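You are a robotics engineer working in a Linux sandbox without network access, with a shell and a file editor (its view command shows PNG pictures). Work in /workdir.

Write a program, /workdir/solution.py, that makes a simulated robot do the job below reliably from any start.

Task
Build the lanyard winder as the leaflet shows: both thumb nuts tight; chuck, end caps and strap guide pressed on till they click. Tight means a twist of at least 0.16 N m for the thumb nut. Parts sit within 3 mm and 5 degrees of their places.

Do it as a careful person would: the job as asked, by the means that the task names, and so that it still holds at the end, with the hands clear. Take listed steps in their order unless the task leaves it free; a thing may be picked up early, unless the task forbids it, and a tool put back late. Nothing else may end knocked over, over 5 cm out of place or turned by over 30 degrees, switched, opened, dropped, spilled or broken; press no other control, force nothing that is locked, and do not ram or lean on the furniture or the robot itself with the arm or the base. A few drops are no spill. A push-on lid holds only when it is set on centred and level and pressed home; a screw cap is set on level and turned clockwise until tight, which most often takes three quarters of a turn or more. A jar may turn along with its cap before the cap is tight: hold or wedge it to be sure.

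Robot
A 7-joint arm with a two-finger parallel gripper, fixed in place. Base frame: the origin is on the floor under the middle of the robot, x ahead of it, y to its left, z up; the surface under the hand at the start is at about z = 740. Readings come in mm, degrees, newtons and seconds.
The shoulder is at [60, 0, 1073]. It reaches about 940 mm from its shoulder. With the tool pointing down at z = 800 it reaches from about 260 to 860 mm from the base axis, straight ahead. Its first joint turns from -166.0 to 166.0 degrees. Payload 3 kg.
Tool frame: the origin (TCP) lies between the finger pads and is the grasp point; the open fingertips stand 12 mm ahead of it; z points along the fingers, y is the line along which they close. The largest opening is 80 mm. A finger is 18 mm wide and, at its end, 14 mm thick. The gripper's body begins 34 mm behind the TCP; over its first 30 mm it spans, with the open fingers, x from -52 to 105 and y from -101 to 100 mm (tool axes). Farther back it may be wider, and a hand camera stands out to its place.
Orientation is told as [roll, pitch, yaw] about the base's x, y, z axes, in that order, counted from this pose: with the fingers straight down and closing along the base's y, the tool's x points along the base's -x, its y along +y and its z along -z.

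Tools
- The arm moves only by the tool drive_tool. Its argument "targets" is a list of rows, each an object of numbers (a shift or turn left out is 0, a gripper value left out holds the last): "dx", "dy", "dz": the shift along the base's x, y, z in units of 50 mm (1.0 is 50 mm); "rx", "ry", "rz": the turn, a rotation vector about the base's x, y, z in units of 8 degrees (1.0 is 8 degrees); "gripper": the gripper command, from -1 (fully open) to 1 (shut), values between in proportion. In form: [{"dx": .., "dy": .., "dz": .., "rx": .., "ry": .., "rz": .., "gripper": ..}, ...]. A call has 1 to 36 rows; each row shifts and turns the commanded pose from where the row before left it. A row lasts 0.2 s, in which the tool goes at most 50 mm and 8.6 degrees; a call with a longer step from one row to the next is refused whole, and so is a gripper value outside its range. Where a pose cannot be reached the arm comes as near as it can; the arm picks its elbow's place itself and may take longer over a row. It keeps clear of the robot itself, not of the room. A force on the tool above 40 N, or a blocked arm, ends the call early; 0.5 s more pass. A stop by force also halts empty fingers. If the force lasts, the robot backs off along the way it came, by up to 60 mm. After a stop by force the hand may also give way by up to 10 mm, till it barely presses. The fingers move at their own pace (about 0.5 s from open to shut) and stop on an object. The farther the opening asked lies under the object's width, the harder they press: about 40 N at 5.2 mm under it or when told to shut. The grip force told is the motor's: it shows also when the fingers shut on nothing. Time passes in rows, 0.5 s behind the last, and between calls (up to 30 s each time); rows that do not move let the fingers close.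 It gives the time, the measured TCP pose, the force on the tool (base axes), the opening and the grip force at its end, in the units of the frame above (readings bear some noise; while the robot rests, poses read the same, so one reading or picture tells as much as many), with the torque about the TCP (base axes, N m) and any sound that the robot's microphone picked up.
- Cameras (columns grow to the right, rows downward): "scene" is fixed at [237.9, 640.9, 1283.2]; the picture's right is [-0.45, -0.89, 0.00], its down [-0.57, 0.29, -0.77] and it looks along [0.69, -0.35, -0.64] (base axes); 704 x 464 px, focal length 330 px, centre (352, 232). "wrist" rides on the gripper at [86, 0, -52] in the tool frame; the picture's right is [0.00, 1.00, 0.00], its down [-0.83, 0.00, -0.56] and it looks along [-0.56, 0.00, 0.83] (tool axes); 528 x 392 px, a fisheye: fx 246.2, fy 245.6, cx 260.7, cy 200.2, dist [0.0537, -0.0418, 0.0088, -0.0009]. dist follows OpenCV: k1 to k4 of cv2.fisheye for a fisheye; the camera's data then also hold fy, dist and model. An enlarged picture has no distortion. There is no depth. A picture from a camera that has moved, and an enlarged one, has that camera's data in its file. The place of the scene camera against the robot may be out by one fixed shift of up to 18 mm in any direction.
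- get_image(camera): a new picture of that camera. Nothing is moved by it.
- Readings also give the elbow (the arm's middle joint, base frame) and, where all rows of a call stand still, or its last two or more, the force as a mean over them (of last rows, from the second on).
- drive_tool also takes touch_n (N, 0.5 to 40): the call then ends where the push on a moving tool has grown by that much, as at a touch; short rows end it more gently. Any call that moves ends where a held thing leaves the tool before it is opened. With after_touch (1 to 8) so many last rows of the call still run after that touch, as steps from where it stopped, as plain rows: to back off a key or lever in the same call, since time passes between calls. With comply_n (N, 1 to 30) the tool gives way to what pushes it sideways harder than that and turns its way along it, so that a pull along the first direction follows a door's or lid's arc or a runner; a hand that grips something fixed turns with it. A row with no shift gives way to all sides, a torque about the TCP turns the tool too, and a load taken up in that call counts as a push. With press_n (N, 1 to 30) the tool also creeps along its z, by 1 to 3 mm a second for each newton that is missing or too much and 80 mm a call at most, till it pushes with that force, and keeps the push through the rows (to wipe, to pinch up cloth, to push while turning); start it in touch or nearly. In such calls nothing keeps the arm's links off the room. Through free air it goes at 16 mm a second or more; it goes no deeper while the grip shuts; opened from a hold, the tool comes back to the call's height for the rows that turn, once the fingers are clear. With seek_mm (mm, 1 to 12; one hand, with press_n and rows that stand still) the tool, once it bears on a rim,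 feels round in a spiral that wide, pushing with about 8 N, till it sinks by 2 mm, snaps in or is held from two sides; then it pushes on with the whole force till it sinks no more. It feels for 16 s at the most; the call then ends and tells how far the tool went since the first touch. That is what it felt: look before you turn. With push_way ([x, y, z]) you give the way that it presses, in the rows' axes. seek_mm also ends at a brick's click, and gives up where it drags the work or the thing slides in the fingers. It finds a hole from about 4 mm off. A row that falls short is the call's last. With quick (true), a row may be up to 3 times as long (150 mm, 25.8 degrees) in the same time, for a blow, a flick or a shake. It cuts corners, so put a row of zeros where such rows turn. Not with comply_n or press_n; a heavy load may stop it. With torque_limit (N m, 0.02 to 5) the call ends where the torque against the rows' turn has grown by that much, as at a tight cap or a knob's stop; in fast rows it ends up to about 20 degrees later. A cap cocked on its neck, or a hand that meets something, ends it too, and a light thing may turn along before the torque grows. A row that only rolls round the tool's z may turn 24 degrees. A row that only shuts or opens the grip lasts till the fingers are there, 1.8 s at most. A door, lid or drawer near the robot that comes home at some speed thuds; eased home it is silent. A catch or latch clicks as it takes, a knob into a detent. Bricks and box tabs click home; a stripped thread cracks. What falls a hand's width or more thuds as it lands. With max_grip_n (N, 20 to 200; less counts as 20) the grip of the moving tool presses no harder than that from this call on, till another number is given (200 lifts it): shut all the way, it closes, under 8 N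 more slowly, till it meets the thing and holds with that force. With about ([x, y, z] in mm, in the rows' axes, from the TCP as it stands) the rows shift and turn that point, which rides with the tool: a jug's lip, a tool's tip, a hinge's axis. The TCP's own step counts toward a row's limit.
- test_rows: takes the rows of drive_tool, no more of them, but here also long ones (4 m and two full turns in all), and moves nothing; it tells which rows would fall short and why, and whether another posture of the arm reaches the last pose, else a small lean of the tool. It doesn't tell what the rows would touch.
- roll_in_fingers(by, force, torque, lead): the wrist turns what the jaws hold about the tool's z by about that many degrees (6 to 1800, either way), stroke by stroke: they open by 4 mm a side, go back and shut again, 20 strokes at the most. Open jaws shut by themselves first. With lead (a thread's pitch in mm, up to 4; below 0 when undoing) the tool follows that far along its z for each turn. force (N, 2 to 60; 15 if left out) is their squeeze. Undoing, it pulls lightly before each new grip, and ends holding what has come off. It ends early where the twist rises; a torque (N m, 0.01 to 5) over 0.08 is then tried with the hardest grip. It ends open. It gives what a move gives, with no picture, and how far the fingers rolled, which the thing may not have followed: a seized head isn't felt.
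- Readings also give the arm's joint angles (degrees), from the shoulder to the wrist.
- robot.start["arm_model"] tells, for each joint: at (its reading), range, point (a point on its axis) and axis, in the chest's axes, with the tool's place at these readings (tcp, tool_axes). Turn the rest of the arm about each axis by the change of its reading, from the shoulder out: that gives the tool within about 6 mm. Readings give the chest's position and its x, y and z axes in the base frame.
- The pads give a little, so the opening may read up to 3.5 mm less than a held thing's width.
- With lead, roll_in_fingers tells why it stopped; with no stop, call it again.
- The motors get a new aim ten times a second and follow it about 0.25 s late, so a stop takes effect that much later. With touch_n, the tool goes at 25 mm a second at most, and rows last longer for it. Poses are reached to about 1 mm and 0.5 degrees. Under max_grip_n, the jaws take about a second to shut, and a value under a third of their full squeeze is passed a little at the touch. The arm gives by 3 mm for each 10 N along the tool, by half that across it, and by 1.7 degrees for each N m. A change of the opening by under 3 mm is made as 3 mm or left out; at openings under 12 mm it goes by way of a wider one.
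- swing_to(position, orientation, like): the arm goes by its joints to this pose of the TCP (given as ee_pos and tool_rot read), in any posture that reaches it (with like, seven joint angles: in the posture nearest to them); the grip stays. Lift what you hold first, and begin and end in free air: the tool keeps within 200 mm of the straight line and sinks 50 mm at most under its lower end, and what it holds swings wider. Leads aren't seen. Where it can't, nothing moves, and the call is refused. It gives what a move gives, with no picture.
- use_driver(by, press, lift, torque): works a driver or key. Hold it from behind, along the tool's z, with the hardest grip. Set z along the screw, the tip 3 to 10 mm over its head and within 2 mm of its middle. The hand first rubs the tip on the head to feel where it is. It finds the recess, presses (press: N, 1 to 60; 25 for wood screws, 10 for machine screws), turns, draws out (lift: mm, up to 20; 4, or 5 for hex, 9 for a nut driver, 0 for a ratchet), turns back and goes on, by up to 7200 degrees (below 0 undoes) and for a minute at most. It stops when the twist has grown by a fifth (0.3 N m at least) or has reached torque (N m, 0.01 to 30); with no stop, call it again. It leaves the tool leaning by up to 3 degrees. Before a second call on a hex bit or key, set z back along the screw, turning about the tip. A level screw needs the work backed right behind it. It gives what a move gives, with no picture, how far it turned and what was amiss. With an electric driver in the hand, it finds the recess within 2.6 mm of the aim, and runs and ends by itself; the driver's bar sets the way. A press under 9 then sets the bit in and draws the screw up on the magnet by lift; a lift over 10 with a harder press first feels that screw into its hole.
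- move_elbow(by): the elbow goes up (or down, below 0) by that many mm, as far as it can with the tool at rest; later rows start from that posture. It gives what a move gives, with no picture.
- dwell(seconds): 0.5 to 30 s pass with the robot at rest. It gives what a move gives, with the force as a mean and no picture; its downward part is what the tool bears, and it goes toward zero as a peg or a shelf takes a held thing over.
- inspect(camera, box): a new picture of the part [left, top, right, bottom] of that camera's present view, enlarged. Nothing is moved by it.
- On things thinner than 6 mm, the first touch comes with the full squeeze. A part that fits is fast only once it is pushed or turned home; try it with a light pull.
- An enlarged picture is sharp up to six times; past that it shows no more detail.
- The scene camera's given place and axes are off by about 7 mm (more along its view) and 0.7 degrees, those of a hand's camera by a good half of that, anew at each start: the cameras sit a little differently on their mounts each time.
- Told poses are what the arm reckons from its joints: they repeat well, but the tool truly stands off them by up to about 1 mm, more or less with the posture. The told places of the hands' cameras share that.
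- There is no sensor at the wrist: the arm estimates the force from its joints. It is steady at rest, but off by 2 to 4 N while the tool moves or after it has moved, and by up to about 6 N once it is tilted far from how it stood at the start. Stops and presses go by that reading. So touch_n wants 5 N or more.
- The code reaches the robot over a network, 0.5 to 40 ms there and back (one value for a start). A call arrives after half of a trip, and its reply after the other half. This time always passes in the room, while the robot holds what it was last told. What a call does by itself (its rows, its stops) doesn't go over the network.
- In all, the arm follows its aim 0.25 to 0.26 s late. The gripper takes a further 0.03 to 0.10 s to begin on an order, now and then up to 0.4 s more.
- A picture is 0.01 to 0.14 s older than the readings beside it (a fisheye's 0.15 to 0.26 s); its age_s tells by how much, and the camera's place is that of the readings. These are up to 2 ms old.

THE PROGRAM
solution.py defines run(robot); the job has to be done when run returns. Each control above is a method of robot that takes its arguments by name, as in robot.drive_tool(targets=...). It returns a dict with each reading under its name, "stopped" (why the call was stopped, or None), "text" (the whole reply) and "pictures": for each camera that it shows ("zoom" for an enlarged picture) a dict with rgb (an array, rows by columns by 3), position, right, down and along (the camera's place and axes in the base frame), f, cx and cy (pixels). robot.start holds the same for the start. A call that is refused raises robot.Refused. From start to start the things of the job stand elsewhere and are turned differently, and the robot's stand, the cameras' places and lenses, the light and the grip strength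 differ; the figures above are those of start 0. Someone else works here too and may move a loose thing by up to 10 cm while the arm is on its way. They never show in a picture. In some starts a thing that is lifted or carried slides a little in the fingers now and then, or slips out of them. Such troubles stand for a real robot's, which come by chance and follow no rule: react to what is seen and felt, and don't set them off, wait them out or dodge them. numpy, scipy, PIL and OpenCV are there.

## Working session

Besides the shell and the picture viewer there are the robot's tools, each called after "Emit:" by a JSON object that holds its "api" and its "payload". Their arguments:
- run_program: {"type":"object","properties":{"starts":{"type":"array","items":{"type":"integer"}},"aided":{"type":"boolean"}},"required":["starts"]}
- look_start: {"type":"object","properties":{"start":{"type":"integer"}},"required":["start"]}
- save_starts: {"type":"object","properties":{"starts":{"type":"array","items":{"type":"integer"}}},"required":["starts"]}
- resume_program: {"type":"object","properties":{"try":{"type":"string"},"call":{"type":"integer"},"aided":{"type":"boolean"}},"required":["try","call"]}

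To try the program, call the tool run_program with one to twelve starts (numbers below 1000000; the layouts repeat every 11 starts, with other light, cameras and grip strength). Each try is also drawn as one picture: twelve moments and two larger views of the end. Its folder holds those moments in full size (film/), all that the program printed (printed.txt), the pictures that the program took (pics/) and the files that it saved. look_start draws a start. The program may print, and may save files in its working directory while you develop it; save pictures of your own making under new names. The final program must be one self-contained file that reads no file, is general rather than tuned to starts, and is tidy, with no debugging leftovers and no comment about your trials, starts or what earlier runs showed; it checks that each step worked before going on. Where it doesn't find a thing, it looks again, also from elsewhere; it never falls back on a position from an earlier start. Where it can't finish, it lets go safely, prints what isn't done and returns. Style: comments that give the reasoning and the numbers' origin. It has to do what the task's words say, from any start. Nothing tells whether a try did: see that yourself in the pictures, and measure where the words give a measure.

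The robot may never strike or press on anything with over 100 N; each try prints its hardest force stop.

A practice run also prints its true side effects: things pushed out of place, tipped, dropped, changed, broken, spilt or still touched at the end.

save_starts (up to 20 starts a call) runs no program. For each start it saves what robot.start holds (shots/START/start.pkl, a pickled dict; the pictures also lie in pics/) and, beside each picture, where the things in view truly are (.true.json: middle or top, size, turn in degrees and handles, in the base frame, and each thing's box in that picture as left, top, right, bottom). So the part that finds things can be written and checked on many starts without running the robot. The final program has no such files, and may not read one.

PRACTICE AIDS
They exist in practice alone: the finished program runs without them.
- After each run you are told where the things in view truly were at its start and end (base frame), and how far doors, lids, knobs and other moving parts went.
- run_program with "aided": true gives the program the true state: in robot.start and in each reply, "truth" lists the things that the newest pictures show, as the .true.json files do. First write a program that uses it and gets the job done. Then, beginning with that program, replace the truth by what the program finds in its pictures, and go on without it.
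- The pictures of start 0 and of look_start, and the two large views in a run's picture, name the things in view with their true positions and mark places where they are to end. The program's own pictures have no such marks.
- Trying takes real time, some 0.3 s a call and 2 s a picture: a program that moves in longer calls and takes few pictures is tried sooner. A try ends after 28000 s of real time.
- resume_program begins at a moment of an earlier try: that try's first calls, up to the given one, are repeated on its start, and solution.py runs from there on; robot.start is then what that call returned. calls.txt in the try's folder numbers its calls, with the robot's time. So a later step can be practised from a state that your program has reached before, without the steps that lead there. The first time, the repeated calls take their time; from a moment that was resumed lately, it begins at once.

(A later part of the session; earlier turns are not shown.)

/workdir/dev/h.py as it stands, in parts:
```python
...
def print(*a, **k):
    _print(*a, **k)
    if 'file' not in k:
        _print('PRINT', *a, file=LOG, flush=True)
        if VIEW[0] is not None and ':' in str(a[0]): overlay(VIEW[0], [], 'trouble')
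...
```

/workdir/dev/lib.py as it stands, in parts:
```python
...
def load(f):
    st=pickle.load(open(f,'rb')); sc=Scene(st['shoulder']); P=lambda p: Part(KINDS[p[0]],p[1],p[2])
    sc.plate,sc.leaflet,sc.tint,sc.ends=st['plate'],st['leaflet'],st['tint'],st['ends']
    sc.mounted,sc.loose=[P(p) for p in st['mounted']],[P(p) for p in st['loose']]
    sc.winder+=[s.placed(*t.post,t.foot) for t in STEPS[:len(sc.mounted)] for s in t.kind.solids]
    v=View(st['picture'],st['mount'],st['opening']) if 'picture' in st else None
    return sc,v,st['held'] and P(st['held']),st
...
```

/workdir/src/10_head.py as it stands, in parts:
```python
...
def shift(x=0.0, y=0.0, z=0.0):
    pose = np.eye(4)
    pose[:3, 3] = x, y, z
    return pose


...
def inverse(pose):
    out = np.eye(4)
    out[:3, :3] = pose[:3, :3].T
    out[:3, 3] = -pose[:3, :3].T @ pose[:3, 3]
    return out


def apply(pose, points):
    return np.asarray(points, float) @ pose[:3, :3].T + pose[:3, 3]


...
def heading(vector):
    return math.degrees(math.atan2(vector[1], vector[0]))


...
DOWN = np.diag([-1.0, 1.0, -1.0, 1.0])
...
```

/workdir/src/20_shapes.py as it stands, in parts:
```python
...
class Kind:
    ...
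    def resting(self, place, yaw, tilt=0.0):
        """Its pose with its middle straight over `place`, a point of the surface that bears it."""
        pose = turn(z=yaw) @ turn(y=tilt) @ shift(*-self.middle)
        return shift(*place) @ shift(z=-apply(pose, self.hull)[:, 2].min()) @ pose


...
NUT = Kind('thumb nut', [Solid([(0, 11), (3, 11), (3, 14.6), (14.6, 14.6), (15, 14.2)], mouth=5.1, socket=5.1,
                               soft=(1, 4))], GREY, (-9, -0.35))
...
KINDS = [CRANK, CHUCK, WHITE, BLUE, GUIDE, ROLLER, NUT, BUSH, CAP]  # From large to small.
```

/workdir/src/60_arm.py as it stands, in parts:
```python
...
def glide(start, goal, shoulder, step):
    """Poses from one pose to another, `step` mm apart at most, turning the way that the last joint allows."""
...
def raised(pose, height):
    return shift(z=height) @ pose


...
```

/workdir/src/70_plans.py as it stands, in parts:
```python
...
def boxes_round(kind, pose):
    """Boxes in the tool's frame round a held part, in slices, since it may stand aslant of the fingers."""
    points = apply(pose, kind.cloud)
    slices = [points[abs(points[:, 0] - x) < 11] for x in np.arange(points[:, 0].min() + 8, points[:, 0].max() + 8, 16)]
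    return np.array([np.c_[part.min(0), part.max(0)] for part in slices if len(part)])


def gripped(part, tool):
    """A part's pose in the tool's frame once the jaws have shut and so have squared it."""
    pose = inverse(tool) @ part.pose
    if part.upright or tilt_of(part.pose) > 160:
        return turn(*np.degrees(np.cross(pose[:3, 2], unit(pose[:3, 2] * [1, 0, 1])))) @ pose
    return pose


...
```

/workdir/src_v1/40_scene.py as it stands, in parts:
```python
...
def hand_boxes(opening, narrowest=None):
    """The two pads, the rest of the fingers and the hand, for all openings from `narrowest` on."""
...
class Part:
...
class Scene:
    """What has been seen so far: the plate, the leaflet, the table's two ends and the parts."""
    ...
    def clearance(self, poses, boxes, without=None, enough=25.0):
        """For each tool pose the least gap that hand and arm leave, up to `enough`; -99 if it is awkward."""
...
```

Emit:
{"api": "run_program", "payload": {"starts": [111,113,115,117,119,120]}}

```text
start 111: the program ran to its end; ended at 2375 s after 1752 calls; force stops 0; side effects: none; picture: runs/032_start111/film.png
truly, at the start (base frame, mm): brass bush middle [437.0, 208.0, 745.0], turned -130.0 degrees; brass bush middle [569.0, 447.0, 745.0], turned 99.0 degrees; brass bush middle [517.0, 569.0, 745.0], turned -160.0 degrees; crank wheel middle [754.0, 483.0, 765.0], turned -113.0 degrees; white gear middle [606.0, 541.0, 752.0], turned -12.0 degrees; blue gear middle [415.0, 379.0, 756.0], turned 137.0 degrees; guide roller middle [433.0, -177.0, 754.0], turned -21.0 degrees; guide roller middle [717.0, 28.0, 754.0], turned 93.0 degrees; guide roller middle [606.0, -189.0, 754.0], turned -60.0 degrees; thumb nut middle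 [474.0, 40.0, 747.0], turned -137.0 degrees; thumb nut middle [786.0, -261.0, 747.0], turned -19.0 degrees; card chuck middle [431.0, -54.0, 752.0], turned -126.0 degrees; end cap middle [501.0, 151.0, 747.0], turned -123.0 degrees; end cap middle [534.0, -77.0, 747.0], turned -105.0 degrees; end cap middle [605.0, -142.0, 747.0], turned 153.0 degrees; strap guide middle [755.0, -124.0, 750.0], turned -95.0 degrees
truly, at the end (base frame, mm): brass bush middle [620.0, 241.0, 759.0], turned -125.0 degrees; crank wheel middle [620.0, 320.0, 790.0], turned -91.0 degrees; white gear middle [620.0, 272.0, 787.0], turned 11.0 degrees; blue gear middle [620.0, 196.0, 781.0], turned -105.0 degrees; guide roller middle [648.0, 109.0, 826.0], turned 54.0 degrees; guide roller middle [626.0, 105.0, 768.0], turned 116.0 degrees; guide roller middle [590.0, 133.0, 826.0], turned 21.0 degrees; thumb nut middle [620.0, 320.0, 805.0], turned -58.0 degrees; thumb nut middle [620.0, 241.0, 805.0], turned -18.0 degrees; card chuck middle [620.0, 196.0, 810.0], turned 90.0 degrees; end cap middle [590.0, 133.0, 848.0], turned -96.0 degrees; end cap middle [648.0, 109.0, 848.0], turned 105.0 degrees; end cap middle [590.0, 85.0, 848.0], turned -81.0 degrees; strap guide middle [648.0, 57.0, 821.0], turned 90.0 degrees; winder base middle [620.0, 210.0, 795.0], turned -90.0 degrees; winder leaflet middle [864.0, 158.0, 873.0], turned -96.0 degrees
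s
OK brass bush on gear post 1 78 s
INJECT brass bush [-26. -31.  80.] row 6 of 9
brass bush on gear post 2: the brass bush left the fingers
OK brass bush on gear post 2 76 s
INJECT brass bush [-90. -28.  79.] row 14 of 21
brass bush on gear post 3: the brass bush left the fingers
OK brass bush on gear post 3 80 s
INJECT crank wheel [-110.   -0.   76.] row 17 of 18
crank wheel on gear post 1: the crank wheel left the fingers
crank wheel on gear post 1: the crank wheel is no longer where it was seen
OK crank wheel on gear post 1 196 s
INJECT white gear [-32.  -0.  76.] row 9 of 10
white gear on gear post 2: the white gear left the fingers
white gear on gear post 2: no white gear can be found or reached
white gear on gear post 2: no white gear can be found or reached
FAILED white gear on gear post 2 white gear on gear post 2 failed 3 times
INJECT blue gear [-40. -60. 106.] row 13 of 21
blue gear on gear post 3: the blue gear left the fingers
OK blue gear on gear post 3 106 s
INJECT thumb nut [ 31. -74.  78.] row 5 of 12
thumb nut on gear post 1: the thumb nut left the fingers
OK thumb nut on gear post 1 75 s
INJECT thumb nut [142.  50. 163.] row 8 of 18
thumb nut on gear post 2: the thumb nut left the fingers
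OK thumb nut on gear post 2 78 s
INJECT chuck [14. -0. 95.] row 9 of 11
chuck on the blue gear: the chuck left the fingers
chuck on the blue gear: the chuck is no longer where it was seen
OK chuck on the blue gear 383 s
INJECT roller [ 77. -30. 254.] row 6 of 12
roller on roller post 1: the roller left the fingers
OK roller on roller post 1 92 s
INJECT roller [158. -15. 115.] row 12 of 16
roller on roller post 2: the roller left the fingers
OK roller on roller post 2 83 s
roller on roller post 3: no roller can be found or reached
roller on roller post 3: no roller can be found or reached
roller on roller post 3: no roller can be found or reached
FAILED roller on roller post 3 roller on roller post 3 failed 3 times
INJECT end cap [ 68. -75. 119.] row 3 of 6
end cap on roller post 1: the end cap left the fingers
OK end cap on roller post 1 71 s
INJECT end cap [124.  14. 123.] row 8 of 10
end cap on roller post 2: the end cap left the fingers
OK end cap on roller post 2 121 s
INJECT end cap [153. -28. 123.] row 8 of 10
end cap on roller post 3: the end cap left the fingers
OK end cap on roller post 3 141 s
INJECT strap guide [153.  28.  84.] row 8 of 9
strap guide on the square post: the strap guide left the fingers
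OK strap guide on the square post 160 s

start 113: the program crashed; ended at 776 s after 544 calls; force stops 1, the hardest at 44 N; side effects: wnd base was pushed out of place; picture: runs/032_start113/film.png
truly, at the start (base frame, mm): brass bush middle [698.0, -100.0, 745.0], turned 102.0 degrees; brass bush middle [548.0, -237.0, 745.0], turned 4.0 degrees; brass bush middle [398.0, -309.0, 745.0], turned 121.0 degrees; crank wheel middle [902.0, -291.0, 765.0], turned 21.0 degrees; white gear middle [807.0, -47.0, 752.0], turned 124.0 degrees; blue gear middle [619.0, -161.0, 756.0], turned -150.0 degrees; guide roller middle [580.0, -554.0, 754.0], turned 5.0 degrees; guide roller middle [441.0, -635.0, 754.0], turned 92.0 degrees; guide roller middle [312.0, -376.0, 754.0], turned -95.0 degrees; thumb nut middle [211.0, -453.0, 747.0], turned -14.0 degrees; thumb nut middle [344.0, -536.0, 747.0], turned 30.0 degrees; card chuck middle [288.0, -814.0, 752.0], turned 18.0 degrees; end cap middle [360.0, -600.0, 747.0], turned -114.0 degrees; end cap middle [275.0, -501.0, 747.0], turned 25.0 degrees; end cap middle [451.0, -702.0, 747.0], turned 26.0 degrees; strap guide middle [161.0, -728.0, 750.0], turned -157.0 degrees
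truly, at the end (base frame, mm): crank wheel middle [748.0, -224.0, 790.0], turned -160.0 degrees; white gear middle [675.0, -251.0, 777.0], turned 170.0 degrees; blue gear middle [632.0, -267.0, 781.0], turned 46.0 degrees; guide roller middle [580.0, -554.0, 754.0], turned 5.0 degrees; guide roller middle [441.0, -635.0, 754.0], turned 92.0 degrees; guide roller middle [312.0, -376.0, 754.0], turned -95.0 degrees; thumb nut middle [211.0, -453.0, 747.0], turned -14.0 degrees; thumb nut middle [501.0, -322.0, 765.0], turned 139.0 degrees; card chuck middle [288.0, -814.0, 752.0], turned 18.0 degrees; end cap middle [360.0, -600.0, 747.0], turned -114.0 degrees; end cap middle [275.0, -501.0, 747.0], turned 25.0 degrees; end cap middle [451.0, -702.0, 747.0], turned 26.0 degrees; strap guide middle [161.0, -728.0, 750.0], turned -157.0 degrees; winder base middle [645.0, -262.0, 795.0], turned -159.0 degrees; winder leaflet middle [729.0, -597.0, 873.0], turned -134.0 degrees
on gear post 2: the white gear left the fingers
OK white gear on gear post 2 138 s
INJECT blue gear [-143.  -82.  106.] row 6 of 20
blue gear on gear post 3: the blue gear left the fingers
OK blue gear on gear post 3 106 s
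INJECT thumb nut [ 67. -24. 148.] row 6 of 14
thumb nut on gear post 1: the thumb nut left the fingers
thumb nut on gear post 1: the thumb nut left the fingers
thumb nut on gear post 1: the arm was held up (stopped in row 2: the force on the tool passed its limit at 44 N (the readings are from after the stop); the commanded pose is now the measured one)
FAILED thumb nut on gear post 1 thumb nut on gear post 1 failed 3 times
Traceback (most recent call last):
  File "solution.py", line 2238, in steps
    job.persist(step.name, lambda: job.fit(step)); print('OK', step.name, '%.0f s' % (job.arm.reply['clock'] - t))
    ~~~~~~~~~~~^^^^^^^^^^^^^^^^^^^^^^^^^^^^^^^^^^
  File "solution.py", line 2003, in persist
    raise Unfinished(f'{name} failed {TRIES} times')
<run_path>.Unfinished: thumb nut on gear post 1 failed 3 times

During handling of the above exception, another exception occurred:

Traceback (most recent call last):
  File "solution.py", line 2247, in run
    steps(job)
    ~~~~~^^^^^
  File "solution.py", line 2241, in steps
    job.look_at(apply(job.scene.plate, (*step.post, 20)), 150); overlay(VIEW[0], [], 'FAILED')
    ~~~~~~~~~~~^^^^^^^^^^^^^^^^^^^^^^^^^^^^^^^^^^^^^^^^^^^^^^^
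  File "solution.py", line 1602, in look_at
    return self.take_in(self.arm.enlarge(point, radius)) if self.go_to_see(point, 2.2 * radius, variant) else []
                                                            ~~~~~~~~~~~~~~^^^^^^^^^^^^^^^^^^^^^^^^^^^^^^
  File "solution.py", line 1595, in go_to_see
    self.travel(pose)
    ~~~~~~~~~~~^^^^^^
  File "solution.py", line 2212, in travel
    if not (self.held and ARMED[0] and self.scene.off_plate(goal[:3, 3]) < 0): return _travel(self, goal)
                                                                                      ~~~~~~~^^^^^^^^^^^^
  File "solution.py", line 1496, in travel
    raise Setback(f'the arm was held up ({self.arm.reply["stopped"]})')
<run_path>.Setback: the arm was held up (stopped in row 5: the held thing left the tool; the commanded pose is now the measured one)

start 115: the program ran to its end; ended at 2086 s after 1548 calls; force stops 0; side effects: none; picture: runs/032_start115/film.png
truly, at the start (base frame, mm): brass bush middle [636.0, 551.0, 745.0], turned 77.0 degrees; brass bush middle [459.0, 293.0, 745.0], turned 173.0 degrees; brass bush middle [746.0, 234.0, 745.0], turned 60.0 degrees; crank wheel middle [792.0, 486.0, 765.0], turned 164.0 degrees; white gear middle [483.0, 428.0, 752.0], turned 51.0 degrees; blue gear middle [621.0, 618.0, 756.0], turned 122.0 degrees; guide roller middle [519.0, -79.0, 754.0], turned -113.0 degrees; guide roller middle [729.0, -69.0, 754.0], turned -26.0 degrees; guide roller middle [632.0, -277.0, 754.0], turned -155.0 degrees; thumb nut middle [617.0, -150.0, 747.0], turned -150.0 degrees; thumb nut middle [464.0, -264.0, 747.0], turned -152.0 degrees; card chuck middle [448.0, -126.0, 752.0], turned 15.0 degrees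; end cap middle [733.0, 69.0, 747.0], turned -73.0 degrees; end cap middle [731.0, 18.0, 747.0], turned 28.0 degrees; end cap middle [596.0, -72.0, 747.0], turned -89.0 degrees; strap guide middle [691.0, -293.0, 750.0], turned 38.0 degrees
truly, at the end (base frame, mm): crank wheel middle [620.0, 270.0, 790.0], turned -93.0 degrees; white gear middle [620.0, 191.0, 777.0], turned -97.0 degrees; blue gear middle [620.0, 146.0, 781.0], turned 11.0 degrees; guide roller middle [590.0, 83.0, 826.0], turned -53.0 degrees; guide roller middle [648.0, 59.0, 826.0], turned 176.0 degrees; guide roller middle [590.0, 35.0, 826.0], turned 140.0 degrees; thumb nut middle [620.0, 191.0, 805.0], turned 4.0 degrees; thumb nut middle [621.0, 263.0, 803.0], turned -109.0 degrees; card chuck middle [620.0, 146.0, 810.0], turned -90.0 degrees; end cap middle [590.0, 83.0, 848.0], turned -23.0 degrees; end cap middle [648.0, 59.0, 848.0], turned -60.0 degrees; end cap middle [590.0, 35.0, 848.0], turned -79.0 degrees; strap guide middle [648.0, 7.0, 821.0], turned -180.0 degrees; winder base middle [620.0, 160.0, 795.0], turned -90.0 degrees; winder leaflet middle [879.0, 165.0, 873.0], turned -90.0 degrees
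INJECT brass bush [-110.   -0.   79.] row 6 of 8
brass bush on gear post 1: the brass bush left the fingers
OK brass bush on gear post 1 82 s
INJECT brass bush [-63.  94.  79.] row 2 of 7
brass bush on gear post 2: the brass bush left the fingers
OK brass bush on gear post 2 73 s
INJECT brass bush [-189.    8.   79.] row 10 of 21
brass bush on gear post 3: the brass bush left the fingers
OK brass bush on gear post 3 83 s
INJECT crank wheel [-121.  -15.   76.] row 19 of 21
crank wheel on gear post 1: the crank wheel left the fingers
OK crank wheel on gear post 1 152 s
INJECT white gear [-110.  -46.   74.] row 8 of 13
white gear on gear post 2: the white gear left the fingers
OK white gear on gear post 2 101 s
INJECT blue gear [-157.  -26.  106.] row 13 of 24
blue gear on gear post 3: the blue gear left the fingers
OK blue gear on gear post 3 146 s
INJECT thumb nut [-110.   -0.  154.] row 12 of 16
thumb nut on gear post 1: the thumb nut left the fingers
OK thumb nut on gear post 1 113 s
INJECT thumb nut [-112.  -59.   78.] row 5 of 10
thumb nut on gear post 2: the thumb nut left the fingers
OK thumb nut on gear post 2 152 s
INJECT chuck [-40. -57.  95.] row 17 of 23
chuck on the blue gear: the chuck left the fingers
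OK chuck on the blue gear 250 s
INJECT roller [142.  30. 119.] row 5 of 9
roller on roller post 1: the roller left the fingers
OK roller on roller post 1 84 s
INJECT roller [-86. -69.  99.] row 7 of 16
roller on roller post 2: the roller left the fingers
OK roller on roller post 2 185 s
INJECT roller [177. -23. 116.] row 10 of 13
roller on roller post 3: the roller left the fingers
OK roller on roller post 3 116 s
INJECT end cap [161. -30. 167.] row 4 of 13
end cap on roller post 1: the end cap left the fingers
OK end cap on roller post 1 74 s
INJECT end cap [111.  49. 121.] row 4 of 6
end cap on roller post 2: the end cap left the fingers
OK end cap on roller post 2 125 s
INJECT end cap [152. -27. 122.] row 4 of 6
end cap on roller post 3: the end cap left the fingers
OK end cap on roller post 3 157 s
INJECT strap guide [180.  20.  82.] row 8 of 10
strap guide on the square post: the strap guide left the fingers
OK strap guide on the square post 156 s

start 117: the program ran to its end; ended at 2510 s after 1860 calls; force stops 0; side effects: wnd roller on the floor; picture: runs/032_start117/film.png
truly, at the start (base frame, mm): brass bush middle [469.0, 515.0, 745.0], turned -144.0 degrees; brass bush middle [506.0, 335.0, 745.0], turned -45.0 degrees; brass bush middle [731.0, 358.0, 745.0], turned 111.0 degrees; crank wheel middle [636.0, 556.0, 765.0], turned 143.0 degrees; white gear middle [408.0, 427.0, 752.0], turned -14.0 degrees; blue gear middle [449.0, 657.0, 756.0], turned 51.0 degrees; guide roller middle [729.0, 214.0, 754.0], turned -96.0 degrees; guide roller middle [464.0, 278.0, 754.0], turned -79.0 degrees; guide roller middle [744.0, 46.0, 754.0], turned -162.0 degrees; thumb nut middle [486.0, 118.0, 747.0], turned -176.0 degrees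; thumb nut middle [606.0, -143.0, 747.0], turned 125.0 degrees; card chuck middle [688.0, -178.0, 752.0], turned -29.0 degrees; end cap middle [740.0, 157.0, 747.0], turned 136.0 degrees; end cap middle [738.0, 119.0, 747.0], turned -129.0 degrees; end cap middle [624.0, -258.0, 747.0], turned -46.0 degrees; strap guide middle [676.0, -298.0, 750.0], turned -123.0 degrees
truly, at the end (base frame, mm): crank wheel middle [620.0, 320.0, 790.0], turned -90.0 degrees; white gear middle [620.0, 241.0, 777.0], turned 59.0 degrees; blue gear middle [620.0, 196.0, 781.0], turned 88.0 degrees; guide roller middle [648.0, 110.0, 826.0], turned -115.0 degrees; guide roller middle [590.0, 133.0, 826.0], turned -141.0 degrees; thumb nut middle [620.0, 320.0, 805.0], turned 116.0 degrees; thumb nut middle [620.0, 241.0, 805.0], turned 108.0 degrees; card chuck middle [620.0, 196.0, 810.0], turned 90.0 degrees; end cap middle [590.0, 133.0, 848.0], turned 167.0 degrees; end cap middle [653.0, 130.0, 761.0], turned -129.0 degrees; strap guide middle [648.0, 57.0, 821.0], turned 90.0 degrees; winder base middle [620.0, 210.0, 795.0], turned -90.0 degrees; winder leaflet middle [870.0, 297.0, 873.0], turned -91.0 degrees
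h on gear post 1 113 s
INJECT brass bush [-32.  -0.  79.] row 7 of 9
brass bush on gear post 2: the brass bush left the fingers
OK brass bush on gear post 2 78 s
INJECT brass bush [ -2. -26.  79.] row 8 of 12
brass bush on gear post 3: the brass bush left the fingers
OK brass bush on gear post 3 83 s
INJECT crank wheel [-124.    1.   76.] row 16 of 18
crank wheel on gear post 1: the crank wheel left the fingers
OK crank wheel on gear post 1 132 s
INJECT white gear [-32.  -0.  76.] row 9 of 10
white gear on gear post 2: the white gear left the fingers
OK white gear on gear post 2 137 s
INJECT blue gear [ 14.  -0. 106.] row 19 of 22
blue gear on gear post 3: the blue gear left the fingers
OK blue gear on gear post 3 234 s
INJECT thumb nut [ -9. -67.  78.] row 4 of 10
thumb nut on gear post 1: the thumb nut left the fingers
OK thumb nut on gear post 1 95 s
INJECT thumb nut [  7.  -1. 193.] row 9 of 16
thumb nut on gear post 2: the thumb nut left the fingers
OK thumb nut on gear post 2 107 s
INJECT chuck [-83. -88.  95.] row 6 of 11
chuck on the blue gear: the chuck left the fingers
OK chuck on the blue gear 126 s
INJECT roller [  6.  92. 114.] row 2 of 10
roller on roller post 1: the roller left the fingers
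OK roller on roller post 1 76 s
INJECT roller [101.  28. 124.] row 12 of 13
roller on roller post 2: the roller left the fingers
OK roller on roller post 2 45 s
INJECT roller [125. -30. 124.] row 14 of 15
roller on roller post 3: the roller left the fingers
roller on roller post 3: no roller can be found or reached
roller on roller post 3: no roller can be found or reached
FAILED roller on roller post 3 roller on roller post 3 failed 3 times
INJECT end cap [ 79.  -5. 122.] row 6 of 8
end cap on roller post 1: the end cap left the fingers
OK end cap on roller post 1 81 s
INJECT end cap [101.  28. 124.] row 14 of 15
end cap on roller post 2: the end cap left the fingers
end cap on roller post 2: the end cap is not on its post
end cap on roller post 2: no end cap can be found or reached
FAILED end cap on roller post 2 end cap on roller post 2 failed 3 times
end cap on roller post 3: no end cap can be found or reached
end cap on roller post 3: no end cap can be found or reached
end cap on roller post 3: no end cap can be found or reached
FAILED end cap on roller post 3 end cap on roller post 3 failed 3 times
INJECT strap guide [167.  25.  83.] row 14 of 16
strap guide on the square post: the strap guide left the fingers
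OK strap guide on the square post 190 s

start 119: the program ran to its end; ended at 2481 s after 1848 calls; force stops 2, the hardest at 41 N; side effects: none; picture: runs/032_start119/film.png
truly, at the start (base frame, mm): brass bush middle [501.0, 84.0, 745.0], turned 145.0 degrees; brass bush middle [699.0, 534.0, 745.0], turned -112.0 degrees; brass bush middle [644.0, 344.0, 745.0], turned -160.0 degrees; crank wheel middle [488.0, 281.0, 765.0], turned -159.0 degrees; white gear middle [851.0, 361.0, 752.0], turned -88.0 degrees; blue gear middle [720.0, 320.0, 756.0], turned -7.0 degrees; guide roller middle [842.0, -310.0, 754.0], turned -86.0 degrees; guide roller middle [665.0, -221.0, 754.0], turned -87.0 degrees; guide roller middle [556.0, -222.0, 754.0], turned 25.0 degrees; thumb nut middle [781.0, 81.0, 747.0], turned -152.0 degrees; thumb nut middle [728.0, -279.0, 747.0], turned 78.0 degrees; card chuck middle [585.0, -438.0, 752.0], turned -58.0 degrees; end cap middle [508.0, 21.0, 747.0], turned 112.0 degrees; end cap middle [515.0, -154.0, 747.0], turned -93.0 degrees; end cap middle [668.0, -363.0, 747.0], turned 113.0 degrees; strap guide middle [649.0, -275.0, 750.0], turned 31.0 degrees
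truly, at the end (base frame, mm): brass bush middle [670.0, 46.0, 759.0], turned -171.0 degrees; crank wheel middle [670.0, 170.0, 790.0], turned -91.0 degrees; white gear middle [670.0, 92.0, 777.0], turned -145.0 degrees; blue gear middle [662.0, -30.0, 770.0], turned 95.0 degrees; guide roller middle [640.0, -65.0, 826.0], turned 151.0 degrees; guide roller middle [640.0, -17.0, 826.0], turned -76.0 degrees; guide roller middle [698.0, -41.0, 826.0], turned 99.0 degrees; thumb nut middle [670.0, 91.0, 805.0], turned -148.0 degrees; thumb nut middle [670.0, 170.0, 805.0], turned 128.0 degrees; card chuck middle [672.0, 48.0, 800.0], turned 90.0 degrees; end cap middle [640.0, -17.0, 848.0], turned 112.0 degrees; end cap middle [617.0, -29.0, 761.0], turned 173.0 degrees; end cap middle [698.0, -41.0, 848.0], turned -157.0 degrees; strap guide middle [698.0, -93.0, 821.0], turned -90.0 degrees; winder base middle [670.0, 60.0, 795.0], turned -90.0 degrees; winder leaflet middle [929.0, 80.0, 873.0], turned -86.0 degrees
 seen
OK brass bush on gear post 1 103 s
INJECT brass bush [-29. -68.  78.] row 4 of 8
brass bush on gear post 2: the brass bush left the fingers
OK brass bush on gear post 2 75 s
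INJECT brass bush [14. -0. 79.] row 19 of 21
brass bush on gear post 3: the brass bush left the fingers
OK brass bush on gear post 3 114 s
INJECT crank wheel [-135.  -41.   75.] row 7 of 10
crank wheel on gear post 1: the crank wheel left the fingers
OK crank wheel on gear post 1 118 s
INJECT white gear [-178.  -93.   74.] row 5 of 12
white gear on gear post 2: the white gear left the fingers
OK white gear on gear post 2 137 s
INJECT blue gear [14. -0. 63.] row 14 of 15
blue gear on gear post 3: the blue gear left the fingers
blue gear on gear post 3: no blue gear can be found or reached
blue gear on gear post 3: no blue gear can be found or reached
FAILED blue gear on gear post 3 blue gear on gear post 3 failed 3 times
INJECT thumb nut [-110.   -0.   78.] row 5 of 7
thumb nut on gear post 1: the thumb nut left the fingers
thumb nut on gear post 1: the thumb nut is no longer where it was seen
OK thumb nut on gear post 1 170 s
INJECT thumb nut [-55. -26.  78.] row 8 of 12
thumb nut on gear post 2: the thumb nut left the fingers
OK thumb nut on gear post 2 107 s
INJECT chuck [-59. -38.  96.] row 8 of 12
chuck on the blue gear: the chuck left the fingers
OK chuck on the blue gear 241 s
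INJECT roller [ 77. -30. 124.] row 12 of 13
roller on roller post 1: the roller left the fingers
OK roller on roller post 1 45 s
INJECT roller [124.  10. 123.] row 8 of 10
roller on roller post 2: the roller left the fingers
OK roller on roller post 2 77 s
INJECT roller [169. -54. 116.] row 10 of 13
roller on roller post 3: the roller left the fingers
OK roller on roller post 3 181 s
INJECT end cap [100. -51. 122.] row 6 of 8
end cap on roller post 1: the end cap left the fingers
end cap on roller post 1: the end cap is not on its post
OK end cap on roller post 1 193 s
INJECT end cap [128.  26. 120.] row 12 of 14
end cap on roller post 2: the end cap left the fingers
OK end cap on roller post 2 158 s
end cap on roller post 3: no end cap can be found or reached
end cap on roller post 3: no end cap can be found or reached
end cap on roller post 3: no end cap can be found or reached
FAILED end cap on roller post 3 end cap on roller post 3 failed 3 times
INJECT strap guide [174.  11.  82.] row 9 of 11
strap guide on the square post: the strap guide left the fingers
OK strap guide on the square post 135 s

start 120: the program ran to its end; ended at 2296 s after 1649 calls; force stops 1, the hardest at 42 N; side effects: none; picture: runs/032_start120/film.png
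truly, at the start (base frame, mm): brass bush middle [607.0, 547.0, 745.0], turned 121.0 degrees; brass bush middle [538.0, 493.0, 745.0], turned 51.0 degrees; brass bush middle [456.0, 294.0, 745.0], turned -134.0 degrees; crank wheel middle [725.0, 449.0, 765.0], turned 173.0 degrees; white gear middle [380.0, 281.0, 752.0], turned 62.0 degrees; blue gear middle [709.0, 601.0, 756.0], turned -4.0 degrees; guide roller middle [722.0, -123.0, 754.0], turned 107.0 degrees; guide roller middle [663.0, -122.0, 754.0], turned -88.0 degrees; guide roller middle [745.0, 69.0, 754.0], turned -9.0 degrees; thumb nut middle [402.0, -230.0, 747.0], turned 140.0 degrees; thumb nut middle [511.0, 60.0, 747.0], turned 6.0 degrees; card chuck middle [760.0, -228.0, 752.0], turned -158.0 degrees; end cap middle [492.0, -20.0, 747.0], turned -64.0 degrees; end cap middle [472.0, -138.0, 747.0], turned -11.0 degrees; end cap middle [461.0, -243.0, 747.0], turned -64.0 degrees; strap guide middle [657.0, -211.0, 750.0], turned -146.0 degrees
truly, at the end (base frame, mm): brass bush middle [620.0, 96.0, 759.0], turned -172.0 degrees; crank wheel middle [620.0, 220.0, 790.0], turned -88.0 degrees; white gear middle [620.0, 141.0, 777.0], turned 123.0 degrees; blue gear middle [530.0, 365.0, 756.0], turned 103.0 degrees; guide roller middle [590.0, -15.0, 826.0], turned 69.0 degrees; guide roller middle [648.0, 9.0, 826.0], turned 173.0 degrees; guide roller middle [590.0, 32.0, 826.0], turned 66.0 degrees; thumb nut middle [778.0, 57.0, 754.0], turned 108.0 degrees; thumb nut middle [620.0, 220.0, 805.0], turned 63.0 degrees; card chuck middle [656.0, 97.0, 789.0], turned -83.0 degrees; end cap middle [590.0, 33.0, 848.0], turned -67.0 degrees; end cap middle [590.0, -15.0, 848.0],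 turned -77.0 degrees; end cap middle [648.0, 9.0, 848.0], turned -32.0 degrees; strap guide middle [648.0, -43.0, 821.0], turned -90.0 degrees; winder base middle [620.0, 110.0, 795.0], turned -90.0 degrees; winder leaflet middle [885.0, 132.0, 873.0], turned -92.0 degrees
 bush on gear post 3: the brass bush left the fingers
OK brass bush on gear post 3 82 s
INJECT crank wheel [-158.   22.   75.] row 11 of 15
crank wheel on gear post 1: the crank wheel left the fingers
crank wheel on gear post 1: the crank wheel left the fingers
OK crank wheel on gear post 1 131 s
INJECT white gear [-82. -88.  74.] row 7 of 12
white gear on gear post 2: the white gear left the fingers
OK white gear on gear post 2 96 s
INJECT blue gear [-78. -49. 106.] row 13 of 21
blue gear on gear post 3: the blue gear left the fingers
blue gear on gear post 3: the blue gear left the fingers
blue gear on gear post 3: the blue gear left the fingers
FAILED blue gear on gear post 3 blue gear on gear post 3 failed 3 times
INJECT thumb nut [-30. -54.  78.] row 3 of 8
thumb nut on gear post 1: the thumb nut left the fingers
OK thumb nut on gear post 1 68 s
INJECT thumb nut [-35.   3. 128.] row 14 of 17
thumb nut on gear post 2: the thumb nut left the fingers
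thumb nut on gear post 2: the thumb nut is no longer where it was seen
thumb nut on gear post 2: the thumb nut left the fingers
FAILED thumb nut on gear post 2 thumb nut on gear post 2 failed 3 times
INJECT chuck [14. -0. 71.] row 11 of 12
chuck on the blue gear: the chuck left the fingers
chuck on the blue gear: the chuck is no longer where it was seen
chuck on the blue gear: the chuck is not on its post
FAILED chuck on the blue gear chuck on the blue gear failed 3 times
INJECT roller [ 53.  73. 116.] row 3 of 8
roller on roller post 1: the roller left the fingers
OK roller on roller post 1 170 s
INJECT roller [188.  38. 116.] row 3 of 8
roller on roller post 2: the roller left the fingers
OK roller on roller post 2 79 s
INJECT roller [161.  14. 120.] row 5 of 8
roller on roller post 3: the roller left the fingers
OK roller on roller post 3 161 s
INJECT end cap [ 77. -30. 124.] row 5 of 6
end cap on roller post 1: the end cap left the fingers
OK end cap on roller post 1 73 s
INJECT end cap [175. -60. 119.] row 5 of 10
end cap on roller post 2: the end cap left the fingers
OK end cap on roller post 2 90 s
INJECT end cap [149. -34. 120.] row 11 of 13
end cap on roller post 3: the end cap left the fingers
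end cap on roller post 3: the end cap is not on its post
OK end cap on roller post 3 327 s
INJECT strap guide [164.  24.  83.] row 15 of 17
strap guide on the square post: the strap guide left the fingers
strap guide on the square post: the strap guide left the fingers
OK strap guide on the square post 198 s
```

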